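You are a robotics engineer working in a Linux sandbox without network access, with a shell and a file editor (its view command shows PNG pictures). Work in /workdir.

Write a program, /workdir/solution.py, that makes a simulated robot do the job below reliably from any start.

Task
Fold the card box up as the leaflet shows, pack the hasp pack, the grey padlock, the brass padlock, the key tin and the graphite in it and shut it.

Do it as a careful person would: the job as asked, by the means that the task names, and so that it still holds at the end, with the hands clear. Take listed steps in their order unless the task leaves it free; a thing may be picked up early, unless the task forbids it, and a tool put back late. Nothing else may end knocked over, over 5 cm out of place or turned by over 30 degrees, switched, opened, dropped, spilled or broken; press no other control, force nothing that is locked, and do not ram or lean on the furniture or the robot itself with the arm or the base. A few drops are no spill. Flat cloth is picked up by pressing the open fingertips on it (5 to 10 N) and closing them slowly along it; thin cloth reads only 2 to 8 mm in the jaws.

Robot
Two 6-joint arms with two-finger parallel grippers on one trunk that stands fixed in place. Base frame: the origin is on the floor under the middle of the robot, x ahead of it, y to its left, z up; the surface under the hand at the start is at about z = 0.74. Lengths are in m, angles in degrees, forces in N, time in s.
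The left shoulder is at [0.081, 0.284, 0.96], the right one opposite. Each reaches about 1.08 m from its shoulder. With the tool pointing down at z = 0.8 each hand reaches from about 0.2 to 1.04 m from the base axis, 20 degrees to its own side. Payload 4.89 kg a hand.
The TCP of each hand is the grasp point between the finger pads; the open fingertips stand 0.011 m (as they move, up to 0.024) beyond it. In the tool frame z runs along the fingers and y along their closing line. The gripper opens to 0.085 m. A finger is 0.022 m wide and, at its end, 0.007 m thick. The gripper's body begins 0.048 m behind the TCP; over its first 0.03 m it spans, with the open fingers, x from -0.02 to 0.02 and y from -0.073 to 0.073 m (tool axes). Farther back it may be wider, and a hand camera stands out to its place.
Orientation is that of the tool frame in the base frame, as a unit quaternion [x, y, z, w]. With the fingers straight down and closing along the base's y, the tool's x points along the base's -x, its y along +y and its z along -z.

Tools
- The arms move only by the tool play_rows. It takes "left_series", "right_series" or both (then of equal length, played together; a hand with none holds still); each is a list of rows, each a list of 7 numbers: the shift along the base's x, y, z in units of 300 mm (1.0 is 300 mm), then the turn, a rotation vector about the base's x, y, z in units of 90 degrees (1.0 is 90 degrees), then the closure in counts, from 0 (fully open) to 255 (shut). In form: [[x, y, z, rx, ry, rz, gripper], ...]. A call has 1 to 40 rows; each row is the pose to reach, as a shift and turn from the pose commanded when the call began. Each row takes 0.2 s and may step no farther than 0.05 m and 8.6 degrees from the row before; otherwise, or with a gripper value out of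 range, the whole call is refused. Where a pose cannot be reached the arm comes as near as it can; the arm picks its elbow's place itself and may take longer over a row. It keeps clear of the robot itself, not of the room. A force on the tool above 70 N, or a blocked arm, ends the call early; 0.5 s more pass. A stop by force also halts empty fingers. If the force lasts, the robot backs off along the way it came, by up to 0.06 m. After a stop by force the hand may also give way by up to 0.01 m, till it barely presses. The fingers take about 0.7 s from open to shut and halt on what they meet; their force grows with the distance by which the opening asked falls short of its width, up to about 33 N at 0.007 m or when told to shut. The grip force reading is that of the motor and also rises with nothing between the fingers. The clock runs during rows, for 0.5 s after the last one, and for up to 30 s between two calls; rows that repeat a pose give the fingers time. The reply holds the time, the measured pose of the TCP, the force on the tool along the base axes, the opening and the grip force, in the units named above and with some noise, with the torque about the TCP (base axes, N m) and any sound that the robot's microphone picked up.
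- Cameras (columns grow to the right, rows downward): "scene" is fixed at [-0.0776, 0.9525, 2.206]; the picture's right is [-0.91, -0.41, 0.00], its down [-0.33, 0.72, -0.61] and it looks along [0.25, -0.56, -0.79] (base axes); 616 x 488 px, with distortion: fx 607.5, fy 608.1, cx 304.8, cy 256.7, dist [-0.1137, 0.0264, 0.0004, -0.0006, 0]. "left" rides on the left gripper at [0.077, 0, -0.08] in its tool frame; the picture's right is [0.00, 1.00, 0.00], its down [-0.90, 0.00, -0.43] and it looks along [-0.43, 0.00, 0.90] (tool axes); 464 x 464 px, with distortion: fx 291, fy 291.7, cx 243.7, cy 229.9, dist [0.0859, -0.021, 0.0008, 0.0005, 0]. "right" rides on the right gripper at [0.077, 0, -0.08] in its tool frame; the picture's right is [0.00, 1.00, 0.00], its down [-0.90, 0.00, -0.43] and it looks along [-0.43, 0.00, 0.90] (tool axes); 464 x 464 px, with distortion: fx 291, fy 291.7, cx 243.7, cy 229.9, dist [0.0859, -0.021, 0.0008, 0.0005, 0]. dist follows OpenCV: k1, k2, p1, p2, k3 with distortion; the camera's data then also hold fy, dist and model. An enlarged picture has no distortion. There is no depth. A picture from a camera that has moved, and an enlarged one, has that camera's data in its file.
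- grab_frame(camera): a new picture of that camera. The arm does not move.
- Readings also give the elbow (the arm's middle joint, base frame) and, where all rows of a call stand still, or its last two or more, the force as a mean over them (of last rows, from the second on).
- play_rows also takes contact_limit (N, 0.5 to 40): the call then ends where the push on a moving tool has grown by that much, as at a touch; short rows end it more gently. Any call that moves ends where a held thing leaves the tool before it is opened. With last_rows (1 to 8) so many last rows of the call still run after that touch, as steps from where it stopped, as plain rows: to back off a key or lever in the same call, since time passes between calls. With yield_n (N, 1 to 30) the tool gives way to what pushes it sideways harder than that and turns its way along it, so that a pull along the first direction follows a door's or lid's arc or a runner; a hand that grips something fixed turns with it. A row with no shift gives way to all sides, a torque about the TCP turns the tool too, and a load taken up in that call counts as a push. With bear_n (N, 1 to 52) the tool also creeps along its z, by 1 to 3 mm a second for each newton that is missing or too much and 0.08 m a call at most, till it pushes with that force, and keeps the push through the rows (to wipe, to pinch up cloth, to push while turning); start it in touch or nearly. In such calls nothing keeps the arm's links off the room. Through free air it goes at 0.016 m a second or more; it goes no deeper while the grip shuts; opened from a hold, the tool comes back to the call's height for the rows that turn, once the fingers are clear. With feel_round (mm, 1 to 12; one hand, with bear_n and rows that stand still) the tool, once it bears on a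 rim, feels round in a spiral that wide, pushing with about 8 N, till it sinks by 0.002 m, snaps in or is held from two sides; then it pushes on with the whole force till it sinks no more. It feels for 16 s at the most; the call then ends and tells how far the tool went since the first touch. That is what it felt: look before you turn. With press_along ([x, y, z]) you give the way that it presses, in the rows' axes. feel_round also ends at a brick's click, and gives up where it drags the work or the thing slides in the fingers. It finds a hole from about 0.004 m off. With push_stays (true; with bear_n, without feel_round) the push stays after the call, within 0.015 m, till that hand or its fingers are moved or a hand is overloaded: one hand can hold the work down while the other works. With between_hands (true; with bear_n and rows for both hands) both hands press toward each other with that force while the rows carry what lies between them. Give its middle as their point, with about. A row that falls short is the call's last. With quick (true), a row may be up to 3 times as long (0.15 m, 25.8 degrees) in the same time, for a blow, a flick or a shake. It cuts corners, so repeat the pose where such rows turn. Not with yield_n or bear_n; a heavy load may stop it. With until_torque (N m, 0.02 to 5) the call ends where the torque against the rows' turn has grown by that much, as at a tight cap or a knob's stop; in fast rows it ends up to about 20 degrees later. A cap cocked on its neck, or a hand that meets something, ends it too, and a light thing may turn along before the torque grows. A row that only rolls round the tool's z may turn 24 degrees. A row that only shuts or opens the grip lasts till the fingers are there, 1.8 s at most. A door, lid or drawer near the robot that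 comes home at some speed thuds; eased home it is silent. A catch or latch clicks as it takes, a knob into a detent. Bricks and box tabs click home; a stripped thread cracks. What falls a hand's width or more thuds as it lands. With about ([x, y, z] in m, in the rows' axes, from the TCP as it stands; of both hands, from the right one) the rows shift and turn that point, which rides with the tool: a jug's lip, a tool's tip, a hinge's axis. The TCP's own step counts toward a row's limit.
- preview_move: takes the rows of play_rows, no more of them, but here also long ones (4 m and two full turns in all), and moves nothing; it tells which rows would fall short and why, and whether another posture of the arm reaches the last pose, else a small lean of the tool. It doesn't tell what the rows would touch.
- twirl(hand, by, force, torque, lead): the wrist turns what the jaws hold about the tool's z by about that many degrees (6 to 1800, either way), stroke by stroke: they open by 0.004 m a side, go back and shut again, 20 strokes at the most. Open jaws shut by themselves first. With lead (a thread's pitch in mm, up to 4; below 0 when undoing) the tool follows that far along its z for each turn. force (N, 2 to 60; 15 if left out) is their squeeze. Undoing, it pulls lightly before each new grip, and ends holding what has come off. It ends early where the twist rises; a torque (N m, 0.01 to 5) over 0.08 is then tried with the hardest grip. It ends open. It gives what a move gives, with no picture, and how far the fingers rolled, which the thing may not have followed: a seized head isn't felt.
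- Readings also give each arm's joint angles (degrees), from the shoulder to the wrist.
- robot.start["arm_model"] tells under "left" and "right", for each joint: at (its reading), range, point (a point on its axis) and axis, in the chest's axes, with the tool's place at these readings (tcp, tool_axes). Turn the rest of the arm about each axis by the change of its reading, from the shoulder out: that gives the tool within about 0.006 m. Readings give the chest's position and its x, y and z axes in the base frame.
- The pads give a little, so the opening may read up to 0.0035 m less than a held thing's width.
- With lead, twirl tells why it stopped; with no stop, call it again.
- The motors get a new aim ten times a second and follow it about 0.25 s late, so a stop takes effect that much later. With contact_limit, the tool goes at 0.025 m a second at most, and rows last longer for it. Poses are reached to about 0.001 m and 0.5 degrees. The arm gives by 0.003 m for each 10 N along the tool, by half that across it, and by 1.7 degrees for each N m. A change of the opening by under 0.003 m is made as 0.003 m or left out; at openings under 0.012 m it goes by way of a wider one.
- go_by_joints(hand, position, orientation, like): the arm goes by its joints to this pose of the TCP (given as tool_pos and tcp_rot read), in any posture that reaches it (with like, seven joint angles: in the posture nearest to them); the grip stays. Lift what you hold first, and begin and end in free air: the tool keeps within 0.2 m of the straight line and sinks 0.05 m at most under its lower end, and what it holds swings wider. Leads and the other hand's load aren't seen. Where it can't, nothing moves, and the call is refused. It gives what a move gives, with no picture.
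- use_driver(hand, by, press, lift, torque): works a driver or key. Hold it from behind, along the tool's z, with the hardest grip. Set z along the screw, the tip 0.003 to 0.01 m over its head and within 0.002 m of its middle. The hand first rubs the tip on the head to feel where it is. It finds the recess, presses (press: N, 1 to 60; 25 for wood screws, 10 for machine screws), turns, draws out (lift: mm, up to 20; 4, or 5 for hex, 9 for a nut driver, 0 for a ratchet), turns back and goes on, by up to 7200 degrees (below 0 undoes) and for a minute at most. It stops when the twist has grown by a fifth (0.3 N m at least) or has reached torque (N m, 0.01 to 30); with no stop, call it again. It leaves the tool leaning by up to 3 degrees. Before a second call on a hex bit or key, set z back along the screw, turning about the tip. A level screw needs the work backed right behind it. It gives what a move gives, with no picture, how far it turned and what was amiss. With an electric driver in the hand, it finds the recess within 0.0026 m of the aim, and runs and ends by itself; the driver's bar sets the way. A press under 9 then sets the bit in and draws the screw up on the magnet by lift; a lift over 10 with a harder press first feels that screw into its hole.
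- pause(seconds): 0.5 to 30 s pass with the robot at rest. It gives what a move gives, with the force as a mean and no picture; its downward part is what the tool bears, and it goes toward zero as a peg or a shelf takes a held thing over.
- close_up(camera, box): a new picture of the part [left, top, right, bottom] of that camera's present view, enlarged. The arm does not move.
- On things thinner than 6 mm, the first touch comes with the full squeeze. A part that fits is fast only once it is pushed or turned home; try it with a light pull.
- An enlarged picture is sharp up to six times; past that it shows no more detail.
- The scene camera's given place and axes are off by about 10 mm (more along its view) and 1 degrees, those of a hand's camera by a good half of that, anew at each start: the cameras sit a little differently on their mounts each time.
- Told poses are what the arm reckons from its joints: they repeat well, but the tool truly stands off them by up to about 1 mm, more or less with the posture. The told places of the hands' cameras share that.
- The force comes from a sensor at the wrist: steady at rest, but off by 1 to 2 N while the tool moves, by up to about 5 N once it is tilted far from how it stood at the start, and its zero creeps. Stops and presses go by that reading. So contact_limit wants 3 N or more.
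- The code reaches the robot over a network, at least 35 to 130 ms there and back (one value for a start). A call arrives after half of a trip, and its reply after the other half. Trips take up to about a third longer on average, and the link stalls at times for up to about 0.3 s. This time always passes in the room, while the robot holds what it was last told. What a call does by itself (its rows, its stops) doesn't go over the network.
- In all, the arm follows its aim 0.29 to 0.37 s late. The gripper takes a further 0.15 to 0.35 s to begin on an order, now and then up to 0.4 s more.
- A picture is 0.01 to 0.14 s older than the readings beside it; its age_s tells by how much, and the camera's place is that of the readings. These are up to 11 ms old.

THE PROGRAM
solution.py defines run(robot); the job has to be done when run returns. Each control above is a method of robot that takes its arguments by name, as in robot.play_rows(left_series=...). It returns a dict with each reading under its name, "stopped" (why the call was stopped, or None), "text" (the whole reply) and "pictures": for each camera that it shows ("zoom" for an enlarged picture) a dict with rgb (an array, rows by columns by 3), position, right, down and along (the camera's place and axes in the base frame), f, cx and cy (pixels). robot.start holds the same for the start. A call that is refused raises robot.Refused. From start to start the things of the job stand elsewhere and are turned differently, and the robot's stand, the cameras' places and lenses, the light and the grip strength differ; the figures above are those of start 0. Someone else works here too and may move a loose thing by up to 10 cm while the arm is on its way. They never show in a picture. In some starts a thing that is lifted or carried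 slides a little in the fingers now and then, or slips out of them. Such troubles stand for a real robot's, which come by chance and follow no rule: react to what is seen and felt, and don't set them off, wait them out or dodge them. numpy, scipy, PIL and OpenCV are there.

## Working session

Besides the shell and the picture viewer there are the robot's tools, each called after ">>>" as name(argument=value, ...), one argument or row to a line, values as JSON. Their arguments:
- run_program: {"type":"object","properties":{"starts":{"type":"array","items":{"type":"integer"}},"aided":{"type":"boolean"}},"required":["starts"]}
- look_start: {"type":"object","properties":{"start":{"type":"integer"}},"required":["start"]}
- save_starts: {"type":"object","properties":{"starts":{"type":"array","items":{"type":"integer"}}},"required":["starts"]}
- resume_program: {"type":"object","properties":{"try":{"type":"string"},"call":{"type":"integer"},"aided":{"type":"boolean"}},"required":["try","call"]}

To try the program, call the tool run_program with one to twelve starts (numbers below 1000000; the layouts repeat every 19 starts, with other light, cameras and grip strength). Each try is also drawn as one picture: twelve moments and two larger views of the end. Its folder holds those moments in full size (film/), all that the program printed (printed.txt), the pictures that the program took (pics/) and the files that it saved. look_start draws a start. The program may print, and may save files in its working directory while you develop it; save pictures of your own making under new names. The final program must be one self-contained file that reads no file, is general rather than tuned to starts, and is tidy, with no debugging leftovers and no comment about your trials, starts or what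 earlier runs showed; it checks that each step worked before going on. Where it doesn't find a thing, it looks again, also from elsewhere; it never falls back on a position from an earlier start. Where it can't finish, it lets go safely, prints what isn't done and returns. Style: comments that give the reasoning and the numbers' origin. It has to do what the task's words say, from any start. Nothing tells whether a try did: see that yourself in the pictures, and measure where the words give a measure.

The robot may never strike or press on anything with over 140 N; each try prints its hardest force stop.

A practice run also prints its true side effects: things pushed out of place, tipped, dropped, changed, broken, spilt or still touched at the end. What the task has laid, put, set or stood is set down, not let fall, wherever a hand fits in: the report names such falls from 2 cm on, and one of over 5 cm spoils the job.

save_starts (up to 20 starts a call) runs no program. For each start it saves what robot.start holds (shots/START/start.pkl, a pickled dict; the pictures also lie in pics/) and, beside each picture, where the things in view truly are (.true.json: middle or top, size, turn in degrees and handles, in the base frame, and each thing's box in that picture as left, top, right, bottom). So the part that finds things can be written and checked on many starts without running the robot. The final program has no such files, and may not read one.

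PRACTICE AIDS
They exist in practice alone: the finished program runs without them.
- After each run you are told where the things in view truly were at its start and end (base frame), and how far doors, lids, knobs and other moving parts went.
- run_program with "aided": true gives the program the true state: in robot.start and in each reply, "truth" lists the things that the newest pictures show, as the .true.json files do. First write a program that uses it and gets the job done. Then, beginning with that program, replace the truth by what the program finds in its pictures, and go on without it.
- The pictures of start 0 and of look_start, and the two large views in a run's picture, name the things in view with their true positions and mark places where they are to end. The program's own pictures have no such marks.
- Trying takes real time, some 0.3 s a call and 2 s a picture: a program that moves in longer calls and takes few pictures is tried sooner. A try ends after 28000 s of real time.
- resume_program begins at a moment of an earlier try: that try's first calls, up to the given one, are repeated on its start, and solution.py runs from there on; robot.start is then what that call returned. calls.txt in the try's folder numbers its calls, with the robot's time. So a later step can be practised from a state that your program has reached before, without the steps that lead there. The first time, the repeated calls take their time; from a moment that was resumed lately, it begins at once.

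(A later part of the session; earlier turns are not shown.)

```bash
cd /workdir && cat src/f_work.py src/dev1.py src/i_run.py
```

```text
class Worker:
    """Seeing and getting about: what every step of the job needs."""

    def __init__(self, robot):
        self.robot, self.rig = robot, Rig(robot)
        self.cameras = {hand: Camera() for hand in HANDS}
        self.box = self.room = self.front = self.back = None
        self.bent = {}      # the creases' angles as they are believed to be

    def top(self):
        return max(panel[..., 2].max() for panel in folded(self.bent).values())

    @staticmethod
    def over(pose, height):
        return pose.moved(UP * max(0, TABLE + height - pose.tip[2]))

    def travel(self, goals, height=None):
        """Up, across and down to the goals: together where there is room, else in turn or round each other."""
        height = max(self.top() + 35, 70) if height is None else height
        best, most = None, 0
        levels = height, max(height, 300)       # the second is over the leaflet
        for level, aside, order in itertools.product(levels, (0, 70, 150), (None, HANDS, HANDS[::-1])):
            out = {h: np.array([0, aside if h == "left" else -aside, 0]) for h in goals}
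            up = {h: self.over(self.rig.aim[h], level) for h in goals}
            down = {h: [self.over(goal, level), goal] for h, goal in goals.items()}
            stages = [{h: [up[h]] + down[h] for h in goals}]
            if aside:
                stages = [{h: [up[h], up[h].moved(out[h])] for h in goals},
                          {h: [down[h][0].moved(out[h])] for h in goals}, down]
            if order:
                if len(goals) == 1:
                    continue
                stages = [{h: ways[h]} for ways in stages for h in order]
            try:
                rooms = self.rig.clearance(stages)
            except Trouble:
                continue
            if min(rooms) > most:
                best, most = stages, min(rooms) + 2
            # No way can have more room than there is at its ends.
            if min(rooms) > max(min(20, rooms[0] - 3, rooms[-1] - 3), 0):
                break
        if best is None:
            raise Trouble("no free way was found for the arms")
        for ways in best:
            self.rig.go(ways, rest=1)
        for hand in goals:
            self.rig.settle(hand)

    def stand_clear(self):
        """Lets go of any card, draws the fingers back the way they point and lifts both hands."""
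        for hand in HANDS:
            aim = self.rig.aim[hand]
            if aim.tip[2] < TABLE + 250:
                loose = aim.moved(gap=min(self.rig.opening(hand) + 12, 85))
                drawn = loose.moved(-aim.R[:, 2] * 60)
                for way in ([loose, loose], [drawn, self.over(drawn, 260)]):
                    with contextlib.suppress(Trouble):
                        self.rig.move({hand: way}, step=20, rest=1)
                self.rig.settle(hand)

    @staticmethod
    def eye(spot, height, side=(-1, 0, 0), tilt=20):
        """The open hand's pose that has its camera `height` over `spot`, on that side of the fingers. The
        camera squints at them by 25 degrees, so with a tilt of 20 it looks nearly straight down."""
        R = axes(np.sin(np.radians(tilt)) * np.array(side) - np.cos(np.radians(tilt)) * UP, np.array(side))
        return Pose(np.array([*spot[:2], TABLE + height]) - R @ (77, 0, -80), R, 85)

    def snap(self, hand):
        return View(self.robot.grab_frame(camera=hand)["pictures"][hand], self.cameras[hand], self.rig.opening(hand))

    def views_from(self, goals, height=None):
        self.travel(goals, height)
        return [self.snap(hand) for hand in goals]

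    def overview(self, shift):
        """From 470 mm up the two cameras take in all of the table that the arms can work on."""
        return self.views_from({"right": self.eye((520 + shift, -260 - shift), 470),
                                "left": self.eye((520 + shift, 170 + shift), 470)}, 300)

    def survey(self):
        """Finds the blank, learns the cameras' errors from it and maps the table."""
        views = [View(self.robot.start["pictures"][hand], self.cameras[hand]) for hand in HANDS]
        for shift in (0, -90, 90):
            views = self.overview(shift) + views
            rough = search_box(views[:2], Frame(500, -150, 0), {}, 180)     # anywhere in reach, turned any way
            self.box = Frame(*rough.origin[:2], rough.heading)
            self.front, self.back = HANDS[::-1] if self.box.mirrored else HANDS
            # A mount's error turns with the hand and the blank does not, so rolled views tell them apart;
            # a low view tells the mount's shift from its tilt.
            close = []
            for away, height, side, tilt in ((230, 410, 1, 0), (110, 410, -1, 20), (170, 200, -1, 20)):
                goals = {hand: self.eye(self.box.point((0, MIDDLE + e * away, 0)), height,
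                                        self.box.vector((0, e * side, 0)), tilt)
                         for hand, e in ((self.front, 1), (self.back, -1))}
                try:
                    close += self.views_from(goals, 290)
                except Trouble:
                    for hand in HANDS:
                        with contextlib.suppress(Trouble):
                            self.travel(self.both({hand: goals[hand]}), 290)
                            close.append(self.snap(hand))
            close += self.views_from(self.look_poses(), 285)
            self.box, _, agree, share = fit_box(views[:2] + close, self.box, {}, calibrate=True)
            log("   survey", agree, round(share, 2), len(close), *[c.mount for c in self.cameras.values()])  # dev
            if share < 0.7 or agree < 400:
                for camera in self.cameras.values():
                    camera.mount[:] = 0
                continue
            for camera in self.cameras.values():
                camera.gains *= np.mean([view.cast(self.box) for view in close if view.camera is camera], 0)
            views = [View(view.picture, view.camera) for view in views + close]
            with contextlib.suppress(Trouble):
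                self.room = Room(views)
                self.rig.obstacles.append(lambda balls: (self.room.from_leaflet(balls[:, :3]) - balls[:, 3]).min())
                self.compare()  # dev
                return
        raise Trouble("the blank, the leaflet or the board was not found")

    def look_poses(self, shift=0, over=(30, -250)):
        """One camera over the box's floor and one over its lid. At that height an arm reaches 730 mm;
        a camera that stays short looks ahead instead, so that the fingers do not hide the far side."""
        poses = {}
        for hand, y in zip((self.front, self.back), over):
            spot = self.box.point((20 + shift, y, 0))[:2]
            out = spot - self.rig.arms[hand].base
            short = out * max(0, 1 - 730 / np.linalg.norm(out))
            poses[hand] = self.eye(spot - short, 400 - shift, tilt=17 - np.degrees((short[0] - shift) / 400))
        return poses

    def aside(self, hand):
        """A pose out of the other hand's way, from which the camera still sees the box."""
        return self.eye(self.box.origin + (0, 300 if hand == "left" else -300, 0), 400)

    def both(self, poses):
        return {hand: poses.get(hand) or self.aside(hand) for hand in HANDS}

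    def make_out(self, views, loose=()):
        """Finds the box in the views, and the angles of the creases `loose`. Tells whether it did."""
        # A back wall that has been laid flat again creeps up a little. The outline cannot tell an ear's angle.
        restless = ["back wall"] if self.bent.get("back wall", 90) < 20 else []
        fitted = list(dict.fromkeys(name for name in (*loose, *restless) if not name.endswith("ear")))
        fits = []
        for search in (False, True):
            box = search_box(views, self.box, self.bent, 45) if search else self.box
            box, bent, agree, share = fit_box(views, box, self.bent, restless)
            if loose:
                for name in loose * min(len(loose), 2):
                    bent[name] = scan_crease(views, box, bent, name)
                box, bent, agree, share = fit_box(views, box, bent, fitted)
            fits.append((agree, share, box, bent))
            if share > 0.85:
                break
        agree, share, box, bent = max(fits, key=lambda fit: fit[0])
        log("   look", [(a, round(s, 2)) for a, s, *_ in fits], {name: round(bent[name]) for name in (*loose, *restless)})  # dev
        if agree < 50 or share < 0.6:
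            return False
        self.box, self.bent = box, bent
        self.compare()  # dev
        return True

    def look(self, *loose):
        """Looks at the box from above, if need be from other places too."""
        for shift in (0, -60, 50):
            with contextlib.suppress(Trouble):
                if self.make_out(self.views_from(self.look_poses(shift)), loose):
                    return
        if not self.make_out(self.overview(0), loose):
            raise Trouble("the box was not found")

    def in_place(self):
        """Whether the box is still where it was seen, judged from where the hands are."""
        return unmoved([self.snap(hand) for hand in HANDS], self.box, self.bent)

    def arrive(self, goals, *later):
        """Brings the hands to poses at the box, with room for the poses that come `later`. The box may be moved
        while they are on their way, so they stop just over it for a glance, and look afresh if that leaves a doubt."""
        planned, still = self.box, False
        for doubts in range(5):
            if len(goals) == 2:
                self.make_room([{**goals, **change} for change in ({}, *later)], planned)
            poses = {hand: self.box.adopt(pose, planned) for hand, pose in goals.items()}
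            self.travel(self.both({hand: self.over(pose, max(self.top() + 22, 45)) for hand, pose in poses.items()}))
            if still or self.in_place():
                return self.rig.go({hand: [pose] for hand, pose in poses.items()}, step=5, contact_limit=10)
            before = self.box
            self.look()
            still = doubts and self.box.near(before, 3)
        raise Trouble("the box does not stay in its place")

    def hand_for(self, side):
        """The hand that works a flap on this side, and which way along the box's y its arm is. The left arm
        cannot reach all of the far side, and the near side lies too close to the right arm's base."""
        hand = "right" if side == "far" else "left"
        return hand, 1 if hand == self.front else -1

    def pinch(self, side, box, gap=34, height=25):
        hand, d = self.hand_for(side)
        return {hand: box.pose((SIDES[side] * 102.5, 0, height), (0, d), gap=gap)}

    def handles(self, box):
        """The sides that stand and that a hand could pinch, if the box were at this place."""
        return [side for side in SIDES if self.bent.get(f"{side} side", 0) > 70 and self.bent.get("lid", 0) < 30
                and self.rig.room_for(self.both(self.pinch(side, box))) > 4]

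    def best_place(self, stances, planned):
        """The place that best suits the stances, which are given for the box at the place `planned`, and a side
        to slide it there by. None if it had better stay."""
        room, now, handles = self.room, self.box, self.handles(self.box)
        rim = rim_points(folded(self.bent))[0][0, ::3]
        balls = np.vstack([pose.balls() for stance in stances for pose in stance.values()])
        middles, radii = planned.local(balls[:, :3]), balls[:, 3]
        low = [(hand, planned.local(pose.tip)) for stance in stances for hand, pose in stance.items()
               if pose.tip[2] < TABLE + 12]

        def free(box):
            return min(room.from_leaflet(box.point(rim)).min() - 6, room.from_board(box.point(rim)).min())

        def lack(box):
            """The mm that are missing between things, or between the table's edge and what has to be on it."""
            hands, standing = box.point(middles), box.point([tip for _, tip in low] + [(-101, 89, 0), (-101, -89, 0)])
            tight = [10 - (gap(hands) - radii).min() for gap in (room.from_leaflet, room.from_board)]
            return np.maximum([12 - free(box), 15 - room.on_table(standing).min(), *tight], 0).sum()

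        def squeeze(box):
            """The same for the arms, down at the box and over it."""
            return max(0, *(9 - self.rig.room_for(self.both({hand: box.adopt(pose, planned).moved(UP * up)
                                                             for hand, pose in stance.items()}))
                            for stance in stances for up in (0, 70)))

        def off(box):
            """Squarely before the robot, and a little to the right, both arms reach every part. A hard touch
            nearer than 345 mm to its base can set an arm shaking."""
            near = [345 - np.linalg.norm(box.point(tip)[:2] - self.rig.arms[hand].base) for hand, tip in low]
            aside = np.abs(box.point((0, MIDDLE, 0))[:2] - (500, -235)) @ (0.3, 0.15)
            return aside + 90 * abs(box.axes[1, 0]) + max([0] + near)

        # Each mm that is missing costs 10, and a slide has to gain 40.
        best, limit = None, 10 * (lack(now) + squeeze(now)) + off(now) - 40
        if not handles or limit < 10:
            return None
        square = np.degrees(np.angle(np.exp(1j * (np.pi / (-2 if now.mirrored else 2) - now.heading))))
        places = [now.moved(x - now.origin[0], y - now.origin[1], square + degrees)
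                  for x in range(400, 581, 10) for y in range(-380, -19, 20) for degrees in range(-20, 21, 4)]
        costs = [10 * lack(place) + off(place) for place in places]
        for cost, place in sorted(zip(costs, places), key=lambda pair: pair[0]):
            if cost >= limit:
                break
            if min(map(free, now.way_to(place))) >= min(free(now) - 1, 5):
                cost += 10 * squeeze(place)
                sides = cost < limit and [side for side in self.handles(place) if side in handles]
                if sides:
                    best, limit = (place, sides[0]), cost
        log("   goal", best and (best[0].origin[:2], round(np.degrees(best[0].heading)), best[1], (best[0].origin - now.origin)[:2]), "lack", round(lack(now)), round(squeeze(now)), round(off(now)), "->", round(limit))  # dev
        return best

    def make_room(self, stances, planned):
        """Slides the box, by a pinch on a side, if the hands would be short of room or reach where it is."""
        for _ in range(3):
            choice = self.best_place(stances, planned)
            if choice is None:
                return
            goal, side = choice
            hand = self.hand_for(side)[0]
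            self.arrive(self.pinch(side, self.box))
            self.rig.go({hand: [self.pinch(side, self.box, 0)[hand]]}, rest=1)
            way = [self.pinch(side, box, 0, 25.5)[hand] for box in self.box.way_to(goal)]
            self.rig.go({hand: way}, step=15, rest=1)
            self.box = goal
            self.rig.go({hand: [self.pinch(side, goal)[hand]]}, rest=2)
            self.look()
            if self.box.near(goal, 6):
                return

    def touch_step(self, hand, pose):
        """The mm a row at which to meet the table. Near its base an arm takes a touch badly above 4 mm a second."""
        return 0.8 if np.linalg.norm(pose.p[:2] - self.rig.arms[hand].base) < 345 else 2

    def press(self, hand, pose, newtons):
        """Goes to the pose, creeps down until the hand bears with this force, and keeps it up."""
        self.rig.go({hand: [pose]}, rest=2, bear_n=newtons, press_along=[0, 0, -1], push_stays=True)
        self.rig.settle(hand)

    def hold(self, hand, against=(0, 0), newtons=45):
        """Presses the card to the table and keeps pressing. With a friction of 0.4, 45 N stand up to a
        push of 15 N; the hand also leans 7 N into the push that is to come from `against`."""
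        aim = self.rig.aim[hand]
        down = aim.moved(-UP * (aim.tip[2] - TABLE + 2))
        self.rig.go({hand: [down]}, step=self.touch_step(hand, down))
        self.press(hand, down, newtons)
        # Sideways the arm gives 1 mm for every 3 N.
        excess = self.rig.force(hand) * (1, 1, 0) + 7 * self.box.vector([*against, 0])
        self.press(hand, self.rig.aim[hand].moved(excess / 3), newtons)
        log("   hold", self.box.axes @ self.rig.force(hand), self.box.local(self.rig.measured(hand).tip))  # dev
        for _ in range(4):
            if self.rig.force(hand)[2] > 0.7 * newtons:
                return
            self.press(hand, self.rig.aim[hand], newtons)
        raise Trouble("the card is not held down")

    def release(self, hand):
        self.rig.go({hand: [self.rig.aim[hand].moved(UP * 25)]}, step=13, rest=1)
        self.rig.settle(hand)

    def repeat(self, act, done, tries=4):
        """Does `act` until `done` says that it has worked."""
        for attempt in range(tries):
            try:
                act(attempt)
            except Trouble as trouble:
                print("Starting the step again:", trouble)
                self.stand_clear()
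            if done():
                return
        raise Trouble(f"it did not work in {tries} attempts")


# ---------------- dev harness ----------------
import pickle, time, base64, traceback, zlib
np.set_printoptions(precision=1,suppress=True,linewidth=200)
LOG=open('log.txt','w')
def log(*a): print(*a,file=LOG,flush=True)
def true_frame(d):
    ps=[];ls=[]
    L={'card box front wall':(0,89),'card box back wall':(0,-89),'card box left side':(101.3,0),'card box right side':(-101.3,0)}
    for n,l in L.items():
        if n in d: ps.append(d[n]['pivot'][:2]); ls.append(l)
    if 'card box' in d: ps.append(d['card box']['centre'][:2]); ls.append((0,0))
    if 'card box lid' in d and 'card box back wall' in d and abs(d['card box back wall']['now'])<3:
        ps.append(d['card box lid']['pivot'][:2]); ls.append((0,-138.4))
        if abs(d['card box lid']['now'])<3: ps.append(d['card box lid']['centre'][:2]); ls.append((0,-222.7))
    if len(ps)<2: return None
    P=np.array(ps)@[1,1j]*1000; Lc=np.array(ls)@[1,1j]
    r=np.sum((P-P.mean())*np.conj(Lc-Lc.mean())); r/=abs(r); o=P.mean()-r*Lc.mean()
    return Frame(o.real,o.imag,np.angle(r)+np.pi/2)
class Proxy:
    def __init__(s,r):
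        s.r=r; s.n=0; s.start=dict(r.start); s.Refused=r.Refused; s.truth={}; s.pics=0; s.kept={}
    def __getattr__(s,k):
        def f(**kw):
            t=getattr(s.r,k)(**kw); s.n+=1
            if k!='grab_frame':
                s.truth={}
                if t.get('stopped'): log('   STOP',t['stopped'][:200])
                if t.get('heard'): log('   HEARD',t['heard'])
            else:
                s.truth.update({x['name']:x for x in t.get('truth') or []})
                s.kept[s.n]=(kw['camera'],{k:v for k,v in t['pictures'][kw['camera']].items() if k!='rgb'},t.get('truth'),s.job.box and dict(s.job.box.__dict__),dict(s.job.bent),s.job.rig.opening(kw['camera']))
            return t
        return f
SHORT={'lid':'lid','lid flap':'tuck'}
def angles(job):
    out=[]; known=job.__dict__.setdefault('known',{})
    for n,t in job.robot.truth.items():
        if n.startswith('card box') and 'now' in t:
            m=n[9:]; m=SHORT.get(m) or ''.join(w[0] for w in m.split())
            if abs(t['now']-known.get(m,0))>1.5: out.append(f"{m}={t['now']:.0f}"); known[m]=t['now']
    return ' '.join(out)
def compare(job):
    B=true_frame(job.robot.truth)
    if B is not None:
        log(f"   [{job.rig.reply['clock']:.0f}s #{job.robot.n}] true at",job.box.local(B.origin)[:2],'%.1f'%((np.degrees(B.heading-job.box.heading)+180)%360-180),angles(job))
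def show(job,tag,cam):
    g=job.rig
    if SHOW: job.robot.grab_frame(camera=cam)
    log(f"   [{g.reply['clock']:.0f}s #{job.robot.n}]",tag,'FL',job.box.axes@g.force('left'),'FR',job.box.axes@g.force('right'),angles(job))
def compare_item(job,item,found):
    t=job.robot.truth.get(item.name); s=''
    if t and found:
        a=np.radians(t['yaw']+(90 if item.shackle else 0)); c=np.array(t['centre'][:2])*1000-ray(a)*item.shackle/2
        per=360 if item.shackle else 180; e=found[0][:2]-c
        s='err %.1f %.1f %.0f tilt %s'%(e@ray(a),e@ray(a+np.pi/2),0 if item.disc else (np.degrees(found[1]-a)+per/2)%per-per/2,t.get('tilt'))
    log(f'   #{job.robot.n} spot',item.name,found and (job.box.local(found[0]),round(found[2],2)),s)
Worker.compare,Worker.show,Worker.compare_item=compare,show,compare_item
def dump(job):
    return dict(box=job.box and job.box.__dict__,room=job.room and job.room.__dict__,bent=job.bent,seen=job.seen,inside=job.inside,cams={h:c.__dict__ for h,c in job.cameras.items()},model=job.robot.start['arm_model'])
def restore(job,st):
    job.box=Frame.__new__(Frame); job.box.__dict__.update(st['box']); job.room=Room.__new__(Room); job.room.__dict__.update(st['room'])
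    job.bent,job.seen,job.inside=dict(st['bent']),dict(st['seen']),list(st.get('inside',[]))
    for h,c in st['cams'].items(): job.cameras[h].__dict__.update(c)
    job.front,job.back=HANDS[::-1] if job.box.mirrored else HANDS
    job.rig.obstacles.append(lambda balls: (job.room.from_leaflet(balls[:, :3]) - balls[:, 3]).min())
def run(robot):
    global print
    robot=Proxy(robot); first=0; t0=time.time()
    print=lambda *a,file=None,flush=None: LOG.write(' '.join(map(str,a))+'\n') and LOG.flush()
    if STATE:
        st=pickle.loads(zlib.decompress(base64.b64decode(STATE))); first=st['step']; robot.n=st['call']
        robot.start={**robot.pause(seconds=0.5),'arm_model':st['model']}
    job=robot.job=Packer(robot)
    if STATE: restore(job,st)
    try:
        for k,(name,step) in list(enumerate(job.steps()))[first:LAST]:
            pickle.dump({**dump(job),'step':k,'call':robot.n},open(f'state{k}.pkl','wb'))
            log(f"== {k} {name} #{robot.n} {job.rig.reply['clock']:.0f}s real {time.time()-t0:.0f}")
            HOOK(job,k)
            step()
        log('DONE',job.rig.reply['clock'],round(time.time()-t0))
    except Exception:
        log('FAILED',traceback.format_exc()[-700:])
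    pickle.dump(robot.kept,open('kept.pkl','wb'))
    job.stand_clear()
def HOOK(job,k): pass
TRACE=False


def run(robot):
    job = Packer(robot)
    steps = job.steps()
    try:
        while steps:
            steps[0][1]()
            steps.pop(0)
        print("The box is folded, packed and shut.")
    except Exception as error:      # whatever has gone wrong, the hands have to let go and get clear
        print(f"Stopped: {error}. Not done: {', '.join(name for name, _ in steps)}.")
    with contextlib.suppress(robot.Refused):
        job.stand_clear()
```

```bash
cd /workdir && cat src/h_pack.py
```

```text
def gauge(shapes):
    """Gives a measure of how far each of some points stays from these shapes, seen from above; negative inside."""
    hulls = [ConvexHull(shape[:, :2]).equations for shape in shapes]
    return lambda points: np.min([np.full(len(points), np.inf)] +
                                 [(points[:, :2] @ hull[:, :2].T + hull[:, 2]).max(1) for hull in hulls], 0)


class Packer(Folder):
    """Packing, with the left hand, which is on the board's side; and shutting the lid."""
    BOARD = 11      # the board's thickness
    THICK = 18      # that of the things, within 2 mm
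    GRIP = 3.5      # fingertips above a thing's foot

    def __init__(self, robot):
        super().__init__(robot)
        self.seen = {}      # where each thing that is still to pack was last seen: its foot and its heading
        self.inside = []    # the outlines of the packed things, in the box's frame

    def ground(self, point):
        """The point under `point` on the board, the box's floor or the table."""
        point = np.array([*point[:2], TABLE])
        if self.room.from_board(point) < -5:
            return point + UP * self.BOARD
        return point + UP * CARD * np.all(np.abs(self.box.local(point)[:2]) < (101, 89))

    def others(self, item, seen):
        """The outlines of all things but this one."""
        loose = [other.outline(*seen[other.name]) for other in ITEMS if other is not item and other.name in seen]
        return loose + [self.box.point(outline) for outline in self.inside]

    def card(self):
        return [self.box.point(np.vstack(panel)) for name, panel in folded(self.bent).items() if name != "floor"]

    def bed(self, item, foot, heading):
        """Where a thing's foot rests. The one in turn may have fallen on others, and stays there
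        if they bear its middle."""
        foot, apart = self.ground(foot), gauge(self.others(item, self.seen))
        body = laid(np.vstack([item.body * share for share in np.linspace(0, 1, 8)]), foot, heading)
        borne = np.float32(body[apart(body) < 0, :2])
        on_top = (item is ITEMS[len(self.inside)] and len(borne)
                  and cv2.pointPolygonTest(cv2.convexHull(borne), foot[:2], True) > -1)
        return foot + UP * self.THICK * on_top

    def spot(self, item, view, near, reach, least=0.6):
        """Looks for the thing in the view, and once more if it lies higher or lower than supposed.
        Gives the score of the match if it is better than `least`, else 0."""
        foot, heading, score = item.find(view, self.ground(near), reach, self.room)
        bed = self.bed(item, foot, heading)
        if score > 0.4 and bed[2] != foot[2]:
            foot, heading, score = item.find(view, bed, 15, self.room)
        self.compare_item(item, (foot, heading, score))  # dev
        if score <= least:
            return 0
        self.seen[item.name] = foot, heading
        return score

    def seek(self, item, near):
        """Looks for the thing round `near`, on the board and in the box, each from up to three sides.
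        A thing in full view scores over 0.8, which glare on the wood does not; failing that the best match counts."""
        best = 0
        for side, place in itertools.product(np.array([(-1, 0, 0), (0, 1, 0), (0, -1, 0)]),
                                             (near, self.room.board, self.box.origin)):
            with contextlib.suppress(Trouble):
                eye = self.eye(self.ground(place) + 70 * side, 260, side, 0)
                view, = self.views_from({"left": eye}, max(self.top(), 150) + 20)
                best = max(best, self.spot(item, view, place, 200, max(best, 0.55)))
            if best > 0.8:
                break
        if not best:
            raise Trouble(f"the {item.name} was not found")

    def take_stock(self, item, near):
        """Looks for the thing, and in the same view for those that are to be packed after it."""
        self.seek(item, near)
        view = self.snap("left")
        for other in ITEMS[ITEMS.index(item) + 1:]:
            self.spot(other, view, self.room.board, 200, 0.75)

    def skim(self, goal, least=45, **options):
        """Takes the left hand to over the goal, as low as the box allows, so that what slips falls little.
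        A thing sticks out up to 60 mm from the fingers; farther out the hand is higher than a 45 degree cone.
        The open lid may stand 6 degrees off its believed angle."""
        walls = self.bent["back wall"] + np.array([-6, 6])
        rim = self.box.point(np.vstack([rim_points(folded({**self.bent, "back wall": wall}))[0][1] for wall in walls]))

        def clear(pose):
            away = np.linalg.norm(rim[:, :2] - pose.p[:2], axis=1)
            return self.over(pose, max(least, np.max(rim[:, 2] - TABLE + 20 - np.maximum(away - 60, 0))))

        start = clear(self.rig.aim["left"])
        line = self.rig.line("left", start, clear(goal), self.rig.joints("left"), 28)[0]
        # Where the leaflet's end is in the way, the hand swings out toward the robot.
        bow = np.outer(np.sin(np.linspace(0, np.pi, len(line) + 1)[1:]), (-1, 0, 0))
        ways = [{"left": [start] + [clear(pose.moved(out)) for pose, out in zip(line, far * bow)]}
                for far in (0, 40, 80, 120)]
        self.rig.go(next((way for way in ways if self.rig.can([way])), ways[0]), rest=1, **options)
        self.rig.settle("left")

    def rise(self, item, seen):
        """Gives how far fingers at this thing's foot have to be raised to miss board, card and other things."""
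        levels = [(gauge([outline]), outline[0, 2] + self.THICK) for outline in self.others(item, seen)]
        levels += [(gauge([panel]), panel[:, 2].max()) for panel in self.card()]
        levels += [(self.room.from_board, TABLE + self.BOARD)]
        return lambda fingers: max(np.max(top + 1 - fingers[apart(fingers) < 2, 2], initial=self.GRIP)
                                   for apart, top in levels)

    def within(self, outline):
        """Whether it lies on the box's floor, clear of where the wings, the tuck and the back wall come."""
        x, y, _ = self.box.local(outline).T
        return np.abs(x).max() < 91 and y.min() > -80 and y.max() < 70

    def place_for(self, item):
        """The thing's own place in the box or, if another has come to lie there, the nearest free one."""
        apart, rise = gauge(self.others(item, self.seen)), self.rise(item, self.seen)
        heading = np.arctan2(*self.box.vector([*item.along, 0])[1::-1])
        changes = itertools.product(range(-120, 121, 4), range(-100, 101, 4), (0, 30))      # a quarter turn counts 30
        for x, y, turned in sorted(changes, key=np.linalg.norm):
            place = self.box.point((item.place[0] + x, item.place[1] + y, CARD)), heading + turned * np.pi / 60
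            outline = item.outline(*place)
            if self.within(outline) and apart(outline).min() > 2 and rise(item.fingers(*place, 0, 1)) <= self.GRIP:
                return place
        raise Trouble(f"there is no room for the {item.name}")

    def grips(self, item, seen, highest=GRIP):
        """The (heading, shift, spare, height) of each way to get the fingertips down beside the thing."""
        (foot, heading), rise = seen[item.name], self.rise(item, seen)
        headings = np.radians(np.arange(0, 180, 15)) if item.disc else [heading]
        shifts = [shift for shift in range(-27, 28, 9) if abs(shift) <= max(item.length / 2 - 18, 0)]
        grips = [(*grip, rise(item.fingers(foot, *grip))) for grip in itertools.product(headings, shifts, (7, 4.5, 3))]
        return [grip for grip in grips if grip[3] <= highest]

    def grasp(self, item):
        """The poses to take the thing, with open jaws, and to put it down. Of the ways to hold it the deepest and
        roomiest with the least turning is chosen. Close to its base the arm only reaches with the hand leaning;
        toward its camera that is 15 degrees at most, or the camera would meet the box."""
        (foot, heading), (place, along) = self.seen[item.name], self.place_for(item)
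        ways, grips = [], self.grips(item, self.seen, item.height - 3) or [(heading, 0, 7, self.GRIP)]
        for (heading, shift, spare, height), sign, lean in itertools.product(grips, (1, -1), (0, 15, -15, 28)):
            poses = []
            for point, angle, gap in ((foot, heading, item.width + 2 * spare), (place, along, item.width)):
                R = axes(-UP, sign * np.array([*ray(angle), 0])) @ turn((0, np.radians(lean), 0))
                tip = point + (*shift * ray(angle), height + abs(lean) / 7)
                poses.append(Pose(tip - R[:, 2] * tip_reach(item.width), R, gap))
            turning = [np.linalg.norm(rotvec(poses[0].R.T @ pose.R)) for pose in (self.rig.aim["left"], poses[1])]
            ways.append((turning[0] + turning[1] / 2 + abs(lean) + abs(shift) / 4 + 3 * height - spare, *poses))
        for _, take, put in sorted(ways, key=lambda way: way[0]):
            way = [self.over(take, 75), take, self.over(take, 75), self.over(put, 75), put]
            if all(self.rig.room_for({**self.rig.aim, "left": pose}) > 4 for pose in way):
                with contextlib.suppress(Trouble):
                    self.rig.plan({"left": way}, 28, self.rig.state())
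                    return take, put
        raise Trouble(f"the {item.name} is out of reach")

    def nudge(self, item):
        """Makes room for the fingers by the shortest push on the thing or a neighbour that does it, if any does."""
        movers = [(other, gauge(self.others(other, self.seen) + self.card()), self.rise(other, self.seen))
                  for other in ITEMS if other.name in self.seen]
        for far, (mover, apart, rise), degrees in itertools.product(range(10, 71, 6), movers, range(0, 360, 30)):
            foot, heading = self.seen[mover.name]
            way, outline = np.array([*ray(heading + np.radians(degrees)), 0]), mover.outline(foot, heading)
            start = foot + way * (((outline - foot) @ way).min() - self.STEP[0] - 4)
            shut = np.vstack([FINGER, FINGER * (1, -1, 1)]) @ turn(UP * (heading + np.radians(degrees + 90))).T
            height = rise(start + shut)
            # Only a push square to a side goes straight. It goes 6 mm farther than needed.
            path = [foot + way * along for along in range(0, far + 7, 2)]
            if (degrees % 90 and not mover.disc or height > mover.height - 3
                    or self.ground(path[-1] + way * 15)[2] != self.ground(foot)[2]
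                    or min(apart(outline + point - foot).min() for point in path) < min(apart(outline).min() - 0.5, 2)
                    or not self.grips(item, {**self.seen, mover.name: (foot + way * far, heading)})):
                continue
            for R in sorted((axes(-UP, np.cross(way, UP * sign)) for sign in (1, -1)),
                            key=lambda R: -np.trace(R.T @ self.rig.aim["left"].R)):
                down = Pose(start + UP * (height + tip_reach(0)), R, 0)
                if self.rig.can([{"left": [self.over(down, 75), down, down.moved(way * far)]}]):
                    log("   nudge", mover.name, far, degrees)  # dev
                    self.skim(down, 75)
                    self.rig.go({"left": [down]}, step=3, contact_limit=8)
                    self.rig.go({"left": [down.moved(way * (far + 10))]}, step=4, contact_limit=12)
                    self.rig.go({"left": [down.moved(way * far), self.over(down.moved(way * far), 75)]}, step=15)
                    self.seen[mover.name] = path[-1], heading
                    return True
        return False

    def take(self, item):
        """Picks the thing up. Gives the poses of `grasp`."""
        rig = self.rig
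        for _ in range(7):
            # It may be moved while the hand is on its way, so it is looked at again from just above.
            foot = self.seen[item.name][0]
            self.skim(self.grasp(item)[0].moved(gap=85), 75)
            if not self.spot(item, self.snap("left"), foot, 110):
                self.seek(item, foot)
            elif np.linalg.norm(self.seen[item.name][0] - foot) < 12:
                # A grip by the thing's upper edge alone is the last resort.
                if self.grips(item, self.seen) or not self.nudge(item):
                    break
                self.take_stock(item, self.seen[item.name][0])
        else:
            raise Trouble(f"the {item.name} does not stay in its place")
        if not self.grips(item, self.seen, item.height - 3):
            raise Trouble(f"there is no room for the fingers beside the {item.name}")
        take, put = self.grasp(item)
        rig.go({"left": [self.over(take, 75)]}, rest=2)
        rig.go({"left": [take.moved(UP * (item.height + 2))]}, step=20)
        rig.move({"left": [take]}, step=self.touch_step("left", take), contact_limit=8)
        if rig.aim["left"].p[2] > take.p[2] + 3:
            raise Trouble(f"the fingers do not get down beside the {item.name}")
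        # The jaws close by their least step, 3 mm, until they press with 10 N. That makes it 20 N on a padlock
        # and at most 18 N on a carton, also on one that has fallen on its side.
        for gap in range(item.width - 4, 11, -3):
            rig.go({"left": [rig.aim["left"].moved(gap=gap)]}, rest=3)
            log("   grip", item.name, round(rig.opening("left"), 1), rig.reply["left_gripper_force"])  # dev
            if self.holds(10):
                return take, put
        raise Trouble(f"the {item.name} was not gripped")

    def holds(self, newtons=3):
        """Jaws that are not shut read no force unless there is something between them."""
        return self.rig.reply["left_gripper_force"] > newtons

    def set_down(self, item, pose):
        """Lowers the thing until it touches and lets it go. It may have slid down in the fingers."""
        rig, pose = self.rig, pose.moved(gap=self.rig.aim["left"].gap)
        rig.go({"left": [pose.moved(UP * 24)]}, step=20, carrying=True)
        rig.move({"left": [pose.moved(-UP * 1.5)]}, step=2, contact_limit=6, carrying=True)
        high = rig.measured("left").p[2] - pose.p[2]
        log("   set down", round(high, 1), rig.force("left"))  # dev
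        if high > 13:       # it rests on another thing, or on a wall
            return False
        rig.go({"left": [rig.aim["left"].moved(gap=item.width + 8)]}, rest=3)
        rig.go({"left": [self.over(rig.aim["left"], 75)]}, step=20)
        return True

    def put_back(self, take):
        """Carries what is still in the fingers back, as far as that can be done, and lowers it until it touches."""
        if self.holds():
            with contextlib.suppress(Trouble):
                self.skim(take.moved(gap=self.rig.aim["left"].gap), carrying=True)
        if self.holds():
            aim = self.rig.aim["left"]
            down = aim.moved(UP * (TABLE + 2 - aim.tip[2]))
            self.rig.move({"left": [down]}, step=self.touch_step("left", down), contact_limit=6, carrying=True)

    def pack(self, item):
        rig = self.rig

        def act(attempt):
            placing = self.box.pose((*item.place, 12), (0, self.hand_for("near")[1]), gap=50)
            self.make_room([{"left": placing}], self.box)
            # The right hand watches the box from beside it.
            if np.linalg.norm(self.aside("right").p - rig.aim["right"].p) > 40:
                self.travel({"right": self.aside("right")})
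            if attempt or item.name not in self.seen:
                self.take_stock(item, self.seen[item.name][0] if item.name in self.seen else self.room.board)
            take, put = self.take(item)
            try:
                before = self.box
                self.skim(put.moved(gap=rig.aim["left"].gap), carrying=True)
                if not self.in_place() and self.make_out([self.snap(hand) for hand in HANDS]):
                    put = self.box.adopt(put, before)
                    self.skim(put.moved(gap=rig.aim["left"].gap), carrying=True)
                if not self.holds():
                    raise Trouble(f"the {item.name} slipped out")
                if not self.set_down(item, put):
                    raise Trouble(f"something is in the way of the {item.name}")
                put_down.append(attempt)
            except Trouble:
                self.put_back(take)
                raise
            finally:
                self.seen[item.name] = self.ground(rig.aim["left"].tip), self.seen[item.name][1]

        def packed():
            return item.name in self.seen and self.within(item.outline(*self.seen[item.name]))

        def done():
            near = self.seen[item.name][0] if item.name in self.seen else self.room.board
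            if rig.aim["left"].tip[2] < TABLE + 100:
                rig.go({"left": [self.over(rig.aim["left"].moved(gap=85), 130)]}, rest=2)
            if not self.spot(item, self.snap("left"), near, 60, 0.7):
                self.seek(item, near)
            # A thing that has dropped into the box, or lies well off its place, is taken up once more.
            off = np.linalg.norm(self.seen[item.name][0] - self.place_for(item)[0])
            return packed() and put_down and (off < 8 or len(put_down) > 1)

        put_down = []
        try:
            self.repeat(act, done, 6)
        except Trouble:
            if not packed():
                raise
        self.inside.append(self.box.local(item.outline(*self.seen.pop(item.name))))

    def tighten_wings(self):
        """A wing that has been brushed outward stays so, and meets the side. Both are pushed in by 20 degrees,
        at once so that the box stays put, and with the hands leaning out so that the knuckles miss the tuck."""
        middle = lid_point(self.bent["back wall"], self.bent.get("lid", 0), 125, 30) - 8 * UP

        def beside(x):
            return {self.hand_for(side)[0]: self.box.pose(middle + (s * x, 0, 0), (-1, 0), (10 * s, 10))
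                    for side, s in SIDES.items()}

        self.arrive(beside(130), beside(98))
        for x, rest in ((98, 10), (130, 0)):
            self.rig.go({hand: [pose] for hand, pose in beside(x).items()}, step=6, rest=rest)
            self.show(f"wings {x}", "left")  # dev

    def shut(self):
        """The back hand pushes the lid over from outside. With the lid 22 degrees short of shut the front
        hand turns the tuck in, and both go down together until the tuck is behind the front wall."""
        hand, rig = self.back, self.rig

        def pushing(total, wall=90, along=70, lean=40):
            """The back finger on the outside of the lid; `total` is the lid's angle from lying open, 180 when shut."""
            off = CARD / 2 + 9 * abs(np.sin(np.radians(total + lean)))      # the fingertip's corner touches
            return self.box.pose(lid_point(wall, total - wall, along, -off), (0, 1), (0, -lean))

        def steering(total, tuck, down):
            """The front finger on the outside of the tuck, `down` from its crease, with the tuck at this angle."""
            a = np.radians(tuck)
            point = lid_point(90, total - 90, *((LID, 0) + down * ray(a) + CARD / 2 * ray(a - np.pi / 2)))
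            return self.box.pose(point + (0, 3, -5), (-1, 0), (0, 60))

        def borne():
            return sum(rig.force(either)[2] for either in HANDS)

        def lower(total, finger=None):
            """Takes the lid to this angle, with the front finger at that pose. Gives the force on both hands."""
            rig.go({hand: [pushing(total)], **({self.front: [finger]} if finger else {})}, step=4, rest=1)
            self.show(f"T{total}", self.front)  # dev
            return borne()

        def act(attempt):
            wall, lid = self.bent["back wall"], self.bent.get("lid", 0)
            if attempt and wall + lid < 95:
                with contextlib.suppress(Trouble):
                    self.tighten_wings()
            # The wall has to be upright when the wings dip in, at 137 degrees, or they land on the back ears.
            # A fresh lid crease is stiff enough to carry the wall along, with the long lever of the lid's far end.
            # Once it has been bent, the finger has to stick to one place and drag the wall by friction.
            if lid < 15:
                along, way = 195, ((35, 35, 150, 55), (45, 45, 150, 55), (55, 55, 140, 55), (75, 70, 120, 55),
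                                   (95, 85, 100, 55), (115, 90, 85, 50), (130, 90, 78, 45), (145, 90, 72, 42))
            else:
                along, way = 64, ((110, 70, 64, 50), (130, 84, 66, 45), (145, 90, 68, 42))
            behind = pushing(min(wall + lid, 158) - 14, wall - 14, along, 55)
            self.arrive({hand: behind, self.front: steering(158, 5, 70)},
                        {hand: pushing(170), self.front: steering(169, 119, 17)})
            # With nothing in its way the lid goes down under 6 N. A flap that lands on a wall makes it 12 N and more.
            jammed = borne() + 9
            rig.go({hand: [pushing(*a) for a in way if a[0] > wall + lid] + [pushing(152)]}, step=12)
            self.bent.update({"back wall": 90, "lid": 70})
            if lower(158) > jammed:
                raise Trouble("the wings do not go in")
            # The finger comes from above, so that it cannot get under the tuck's edge. It then works up toward the
            # crease, which keeps the lid against the back finger; without that grip the push would slide the box.
            way = [steering(max(wall + lid, 158), *a) for a in ((5, 47), (29, 31), (57, 30), (85, 26))]
            rig.go({self.front: way}, step=5)
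            # The tuck clears the wall from 98 degrees on, and as box and arms give, it lags by up to 20. Bent far
            # past that it would no longer spring out hard enough to hold the lid, so it is asked for in steps.
            for tuck in (119, 126, 133, 140):
                lower(158, steering(158, 85, 26))
                lower(158, steering(158, tuck, 22))
                if all(lower(total + 2, steering(total, tuck, down)) < jammed
                       for total, down in ((163, 20), (166, 18), (169, 17))):
                    break
            else:
                raise Trouble("the tuck does not go in")
            rig.go({self.front: [rig.aim[self.front].moved(self.box.vector((0, 30, 10)))]}, step=8)
            if lower(176) > jammed + 3:
                raise Trouble("the lid jams")
            lower(181)
            if lower(184) < jammed - 2:
                lower(186)
            rig.wait(8)
            rig.go({hand: [rig.aim[hand].moved(UP * 80)]}, step=8)
            self.bent.update({"lid": 91, "tuck": 90})

        def done():
            views = self.views_from(self.look_poses(over=(130, -120)))
            lid = lid_angle(views, self.box)
            log("   lid", lid)  # dev
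            if lid is None:
                self.bent.update({"back wall": 45, "lid": 42, "tuck": 65})
                self.look("back wall", "lid")
                return False
            # A tuck that has missed the box stands out beyond the front wall.
            self.bent.update({"back wall": 90, "lid": lid, "tuck": 90})
            if not self.make_out(views, ("tuck",)):
                self.look("tuck")
            return lid > 88 and self.bent["tuck"] > 55

        self.repeat(act, done)

    def steps(self):
        return [("find the blank", self.survey),
                ("fold the sides up", self.sides),
                ("fold the front ears in", lambda: self.ears("front")),
                ("lock the front wall", self.front_wall),
                ("fold the back ears in", lambda: self.ears("back")),
                ("lift the tuck", self.tuck),
                ("fold the back wall up", lambda: self.back_wall(0)),
                ("fold the wings in", self.wings),
                ("raise the lid", lambda: self.back_wall(40)),
                *[(f"pack the {item.name}", lambda item=item: self.pack(item)) for item in ITEMS],
                ("shut the lid", self.shut)]
```

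```bash
cd /workdir && cat src/b_rig.py; ls runs/070_start696 runs/070_start696/film; ls runs/070_start696/pics | head -50; cat tools/lay.py | head -60; cat tools/repick.py
```

```text
class Pose:
    """TCP position (mm, base frame), tool axes and jaw opening (mm)."""

    def __init__(self, p, R, gap):
        self.p, self.R, self.gap = np.asarray(p, float), R, gap

    @property
    def tip(self):
        return self.p + self.R[:, 2] * tip_reach(self.gap)

    def moved(self, shift=(0, 0, 0), gap=None):
        return Pose(self.p + shift, self.R, self.gap if gap is None else gap)

    def balls(self):
        balls = gripper_balls(self.gap)
        return np.column_stack([balls[:, :3] @ self.R.T + self.p, balls[:, 3]])


class Rig:
    """Both arms, driven by absolute poses instead of rows."""
    ROW_TURN = np.radians(8.3)      # just under the 8.6 degrees that a row may turn

    def __init__(self, robot):
        self.robot, self.reply = robot, robot.start
        chest = np.array(robot.start["chest position"]) * 1000
        self.arms = {h: Arm(robot.start["arm_model"][h], chest) for h in HANDS}
        self.aim = {h: self.measured(h) for h in HANDS}
        self.obstacles, self.clicks = [], 0

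    def measured(self, hand):
        return Pose(np.array(self.reply[hand + "_tool_pos"]) * 1000,
                    Rotation.from_quat(self.reply[hand + "_tcp_rot"]).as_matrix(), min(self.opening(hand), 85))

    def opening(self, hand):
        return self.reply[hand + "_finger_gap"] * 1000

    def force(self, hand):
        return np.array(self.reply.get(hand + "_mean force", self.reply[hand + "_contact_force"]), float)

    def joints(self, hand):
        return np.radians(self.reply[hand + "_joint angles"])[Arm.USED]

    def settle(self, hand):
        """Take the measured pose as the aim, after the robot has chosen the aim itself."""
        self.aim[hand] = self.measured(hand).moved(gap=self.aim[hand].gap)

    def line(self, hand, a, b, q, step):
        """Rows from pose a to pose b and their joint angles. The wrist rolls whichever way round
        its last joint allows."""
        arm = self.arms[hand]
        across = np.cross(a.R[:, 2], b.R[:, 2])
        swing = across / max(np.linalg.norm(across), 1e-9) * np.arccos(np.clip(a.R[:, 2] @ b.R[:, 2], -1, 1))
        short = rotvec((turn(swing) @ a.R).T @ b.R)[2]
        for roll in (short, short - np.copysign(2 * np.pi, short)):
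            count = max(np.linalg.norm(b.p - a.p) / step, np.hypot(np.linalg.norm(swing), roll) / self.ROW_TURN)
            count = max(1, int(np.ceil(count - 1e-6)))
            poses, angles, now = [], [], q
            for t in np.arange(1, count + 1) / count:
                pose = Pose(a.p + (b.p - a.p) * t, turn(swing * t) @ a.R @ turn(UP * roll * t),
                            a.gap + (b.gap - a.gap) * t)
                now = arm.solve(pose.p, pose.R, now)
                if now is None or not arm.within(now):
                    break
                poses.append(pose)
                angles.append(now)
            else:
                return poses, angles
        raise Trouble(f"the {hand} arm cannot reach {np.round(b.p)}")

    def plan(self, ways, step, state):
        """Rows (pose and joint angles) for the hands in `ways`, from `state`; all equally many."""
        rows = {}
        for hand, way in ways.items():
            rows[hand] = [state[hand]]
            for goal in way:
                pose, q = rows[hand][-1]
                rows[hand] += zip(*self.line(hand, pose, goal, q, step))
        count = max(map(len, rows.values()))
        return {h: (r + r[-1:] * (count - len(r)))[1:] for h, r in rows.items()}

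    def state(self):
        return {h: (self.aim[h], self.joints(h)) for h in HANDS}

    def clearance(self, stages, step=45):
        """Row by row, the room (mm) between the arms, or an arm and an obstacle, if these moves were made in turn."""
        state, rooms = self.state(), []
        for ways in stages:
            for row in zip(*[[(h, r) for r in rows] for h, rows in self.plan(ways, step, state).items()]):
                state.update(row)
                balls = {h: self.arms[h].balls(q, pose.gap) for h, (pose, q) in state.items()}
                rooms.append(min([room(balls[h]) for room in self.obstacles for h in ways]
                                 + [ball_gap(*balls.values())]))
        return rooms

    def room_for(self, poses):
        """The same for one pose of each hand; -50 if an arm cannot take its pose with something to spare."""
        balls = []
        for hand, pose in poses.items():
            arm = self.arms[hand]
            q = arm.solve(pose.p, pose.R, self.joints(hand))
            if q is None or not arm.within(np.r_[q[:5], np.angle(np.exp(1j * q[5]))], 1.5):
                return -50
            balls.append(arm.balls(q, pose.gap))
        return min([ball_gap(*balls)] + [room(part) for room in self.obstacles for part in balls])

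    def can(self, stages):
        with contextlib.suppress(Trouble):
            return min(self.clearance(stages)) > 5
        return False

    def move(self, ways, step=45, rest=0, carrying=False, **options):
        """Run each hand along its list of poses, `step` mm a row, then stand for `rest` rows.
        Gives the robot's reason if it stopped early."""
        room = min(self.clearance([ways], step))
        if room < 6: log("   !! room", round(room))  # dev
        if room < 0:
            raise Trouble("there is no room for the arms")
        rows = {h: [pose for pose, _ in r + r[-1:] * rest] for h, r in self.plan(ways, step, self.state()).items()}
        count = max(map(len, rows.values()))
        first = 0
        while first < count:
            last = min(first + 40, count)
            # A call ends before it has turned a hand by half a turn, where a rotation vector flips.
            while any(np.linalg.norm(rotvec(pose.R @ self.aim[h].R.T)) > 2.9
                      for h in rows for pose in rows[h][first:last]):
                last -= 1
            series = {h + "_series": [self.row(h, pose) for pose in rows[h][first:last]] for h in rows}
            self.reply = self.robot.play_rows(**series, **options)
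            self.clicks += str(self.reply.get("heard")).count("click")
            self.aim.update({h: rows[h][last - 1] for h in rows})
            stop = self.reply["stopped"] or self.shortfall(rows)
            if stop:
                # After a stop the robot takes the measured poses of both hands as its aims.
                for h in HANDS if self.reply["stopped"] else rows:
                    self.settle(h)
                if carrying or "left the tool" not in stop:
                    return stop
                # Card that springs out of the fingers is no loss: go on with the row that was cut short.
                last = first + int(re.search(r"row (\d+)", stop).group(1)) - 1
                for h in rows:
                    rows[h].insert(last, rows[h][max(last - 1, 0)])
                count += 1
            first = last
        return None

    def shortfall(self, hands):
        """An arm that cannot reach a pose is not stopped; only the reply's text tells of it."""
        for hand in hands:
            if f"{hand} hand out of reach" in self.reply["text"]:
                log("   !! short", hand, self.measured(hand).p - self.aim[hand].p, re.findall(r"out of reach.*", self.reply["text"])[0][45:150])  # dev
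                if np.linalg.norm(self.measured(hand).p - self.aim[hand].p) > 3:
                    return f"the {hand} arm fell short"
        return None

    def go(self, ways, **options):
        """A move that has no reason to stop early."""
        stop = self.move(ways, **options)
        if stop:
            raise Trouble(stop)

    def wait(self, seconds):
        self.reply = self.robot.pause(seconds=seconds)

    def row(self, hand, pose):
        """A row counts in units of 300 mm, of 90 degrees and of 1/255 of the 85 mm opening."""
        aim = self.aim[hand]
        return [*map(float, (pose.p - aim.p) / 300), *map(float, rotvec(pose.R @ aim.R.T) / (np.pi / 2)),
                int(round(np.clip(255 * (1 - pose.gap / 85), 0, 255)))]
runs/070_start696:
calls.txt
film
film.png
pics
printed.txt
solution.py

runs/070_start696/film:
00_0s.png
01_41s.png
02_77s.png
03_118s.png
04_178s.png
05_219s.png
06_303s.png
07_376s.png
08_521s.png
09_731s.png
10_816s.png
11_920s.png
000_left.json
000_left.png
000_right.json
000_right.png
000_scene.json
000_scene.png
002_right.json
002_right.png
003_left.json
003_left.png
006_left.json
006_left.png
007_right.json
007_right.png
011_left.json
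011_left.png
012_right.json
012_right.png
014_left.json
014_left.png
015_right.json
015_right.png
018_left.json
018_left.png
019_right.json
019_right.png
022_left.json
022_left.png
023_right.json
023_right.png
044_left.json
044_left.png
045_right.json
045_right.png
048_left.json
048_left.png
049_right.json
049_right.png
069_left.json
069_left.png
070_right.json
070_right.png
072_left.json
072_left.png
073_right.json
073_right.png
088_left.json
088_left.png
089_right.json
089_right.png
import sys; sys.path.insert(0,'/workdir/tools')
from off import *
import itertools, shutil
from scipy.optimize import minimize
S=load(); G=S.Rig.move.__globals__; IT=G['ITEMS']; gauge=G['gauge']
from scipy.spatial import ConvexHull
def prep(it,a):
    o=it.outline(np.zeros(3),a)[:,:2]; return o,ConvexHull(o).equations,it.fingers(np.zeros(3),a,0,4.5)[:,:2]
def d(p,h): return (p@h[:,:2].T+h[:,2]).max(1).min()
def margins(x,P):
    x=x.reshape(5,2); m=[]
    for i,(o,h,f) in enumerate(P):
        O,F=o+x[i],f+x[i]
        m+=[91-O[:,0].max(),91+O[:,0].min(),70-O[:,1].max(),80+O[:,1].min()]
        m+=[99.8-8-F[:,0].max(),99.8-8+F[:,0].min(),80.7-8-F[:,1].max(),84.5-8+F[:,1].min()]
        for j in range(i):
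            m+=[(max(d(O-x[j],P[j][1]),-50) if d(O-x[j],P[j][1])<d(P[j][0]+x[j]-x[i],h) else d(P[j][0]+x[j]-x[i],h))-4, d(F-x[j],P[j][1])-2]
    return np.array(m)
rng=np.random.default_rng(int(sys.argv[1])); res=[]
import time; t0=time.time()
while time.time()-t0<150:
    hs=[rng.choice([0,90]),rng.choice([0,90,180,270]),rng.choice([0,90,180,270]),rng.choice([0,90]),rng.choice([0,90])]
    P=[prep(it,np.radians(a)) for it,a in zip(IT,hs)]
    x=np.r_[rng.uniform(-60,60,10),-20]
    r=minimize(lambda x:-x[10],x,jac=lambda x:np.r_[np.zeros(10),-1],constraints={'type':'ineq','fun':lambda x:margins(x[:10],P)-x[10]},method='SLSQP',options={'maxiter':40})
    res.append((margins(r.x[:10],P).min().round(1),[int(h) for h in hs],r.x[:10].round().astype(int).reshape(5,2).tolist()))
for r in sorted(res,reverse=True)[:6]: print(r)
print(len(res))
"""How often can a thing that has fallen somewhere in the box be taken up again?"""
import sys; sys.path.insert(0,'/workdir/tools')
from mock import *
import pickle,collections
st=pickle.load(open('/workdir/runs/062_start181/state13.pkl','rb'))
j=Mock(Fake(10)); j.st=10; j.survey()
j.box=S.Frame.__new__(S.Frame); j.box.__dict__.update(st['box']); j.room.__dict__.update(st['room']); j.bent=st['bent']
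j.rig.can=lambda s:True; j.skim=lambda *a,**k:None; j.rig.go=lambda *a,**k:None
IT=G['ITEMS']; rng=np.random.default_rng(0)
for k,it in enumerate(IT):
    j.inside=[o.outline(np.array([*o.place,3.]),np.arctan2(*o.along[::-1])) for o in IT[:k]]
    c=collections.Counter(); t0=time.time(); bad=[]
    for n in range(40):
        own=n<10
        while True:
            p=np.array([*(np.array(it.place)+rng.normal(0,2,2) if own else rng.uniform(-80,80,2)),3]); a=np.arctan2(*it.along[::-1])+rng.normal(0,.03 if own else .8)
            o=it.outline(p,a)
            if abs(o[:,0]).max()<99.8 and abs(o[:,1]).max()<80.7: break
        j.seen={}; h=np.arctan2(*j.box.vector([*S.ray(a),0])[1::-1]); j.seen={it.name:(j.bed(it,j.box.point(p),h),h)}
        up=j.seen[it.name][0][2]>750
        r='deep' if j.grips(it,j.seen) else 'nudge' if j.nudge(it) else 'shallow' if j.grips(it,j.seen,it.height-3) else 'NONE'
        c[('own ' if own else 'top ' if up else '')+r]+=1
        if r=='NONE': bad.append((p[:2].round().tolist(),round(np.degrees(a)),j.within(j.box.point(o))))
    print(it.name,dict(c),round(time.time()-t0),'\n   ',bad)
```

```bash
cd /workdir && python3 - <<'E'
from PIL import Image
import glob
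d='runs/070_start696/'
fs=[d+'film/'+f for f in ('00_0s.png','01_41s.png','02_77s.png','03_118s.png')]
ims=[Image.open(f).convert('RGB') for f in fs]
print([i.size for i in ims])
ps=[d+'pics/'+f for f in ('022_left.png','023_right.png','044_left.png','045_right.png','069_left.png','070_right.png')]
W=1500
out=Image.new('RGB',(W,1250))
for k,i in enumerate(ims):
    out.paste(i.resize((375,int(375*i.size[1]/i.size[0]))),(375*k,0))
for k,p in enumerate(ps):
    i=Image.open(p).convert('RGB')
    out.paste(i,(470*(k//2),310+470*(k%2)))
out.save('v/o.png')
E
```

```text
[(640, 400), (640, 400), (640, 400), (640, 400)]
```

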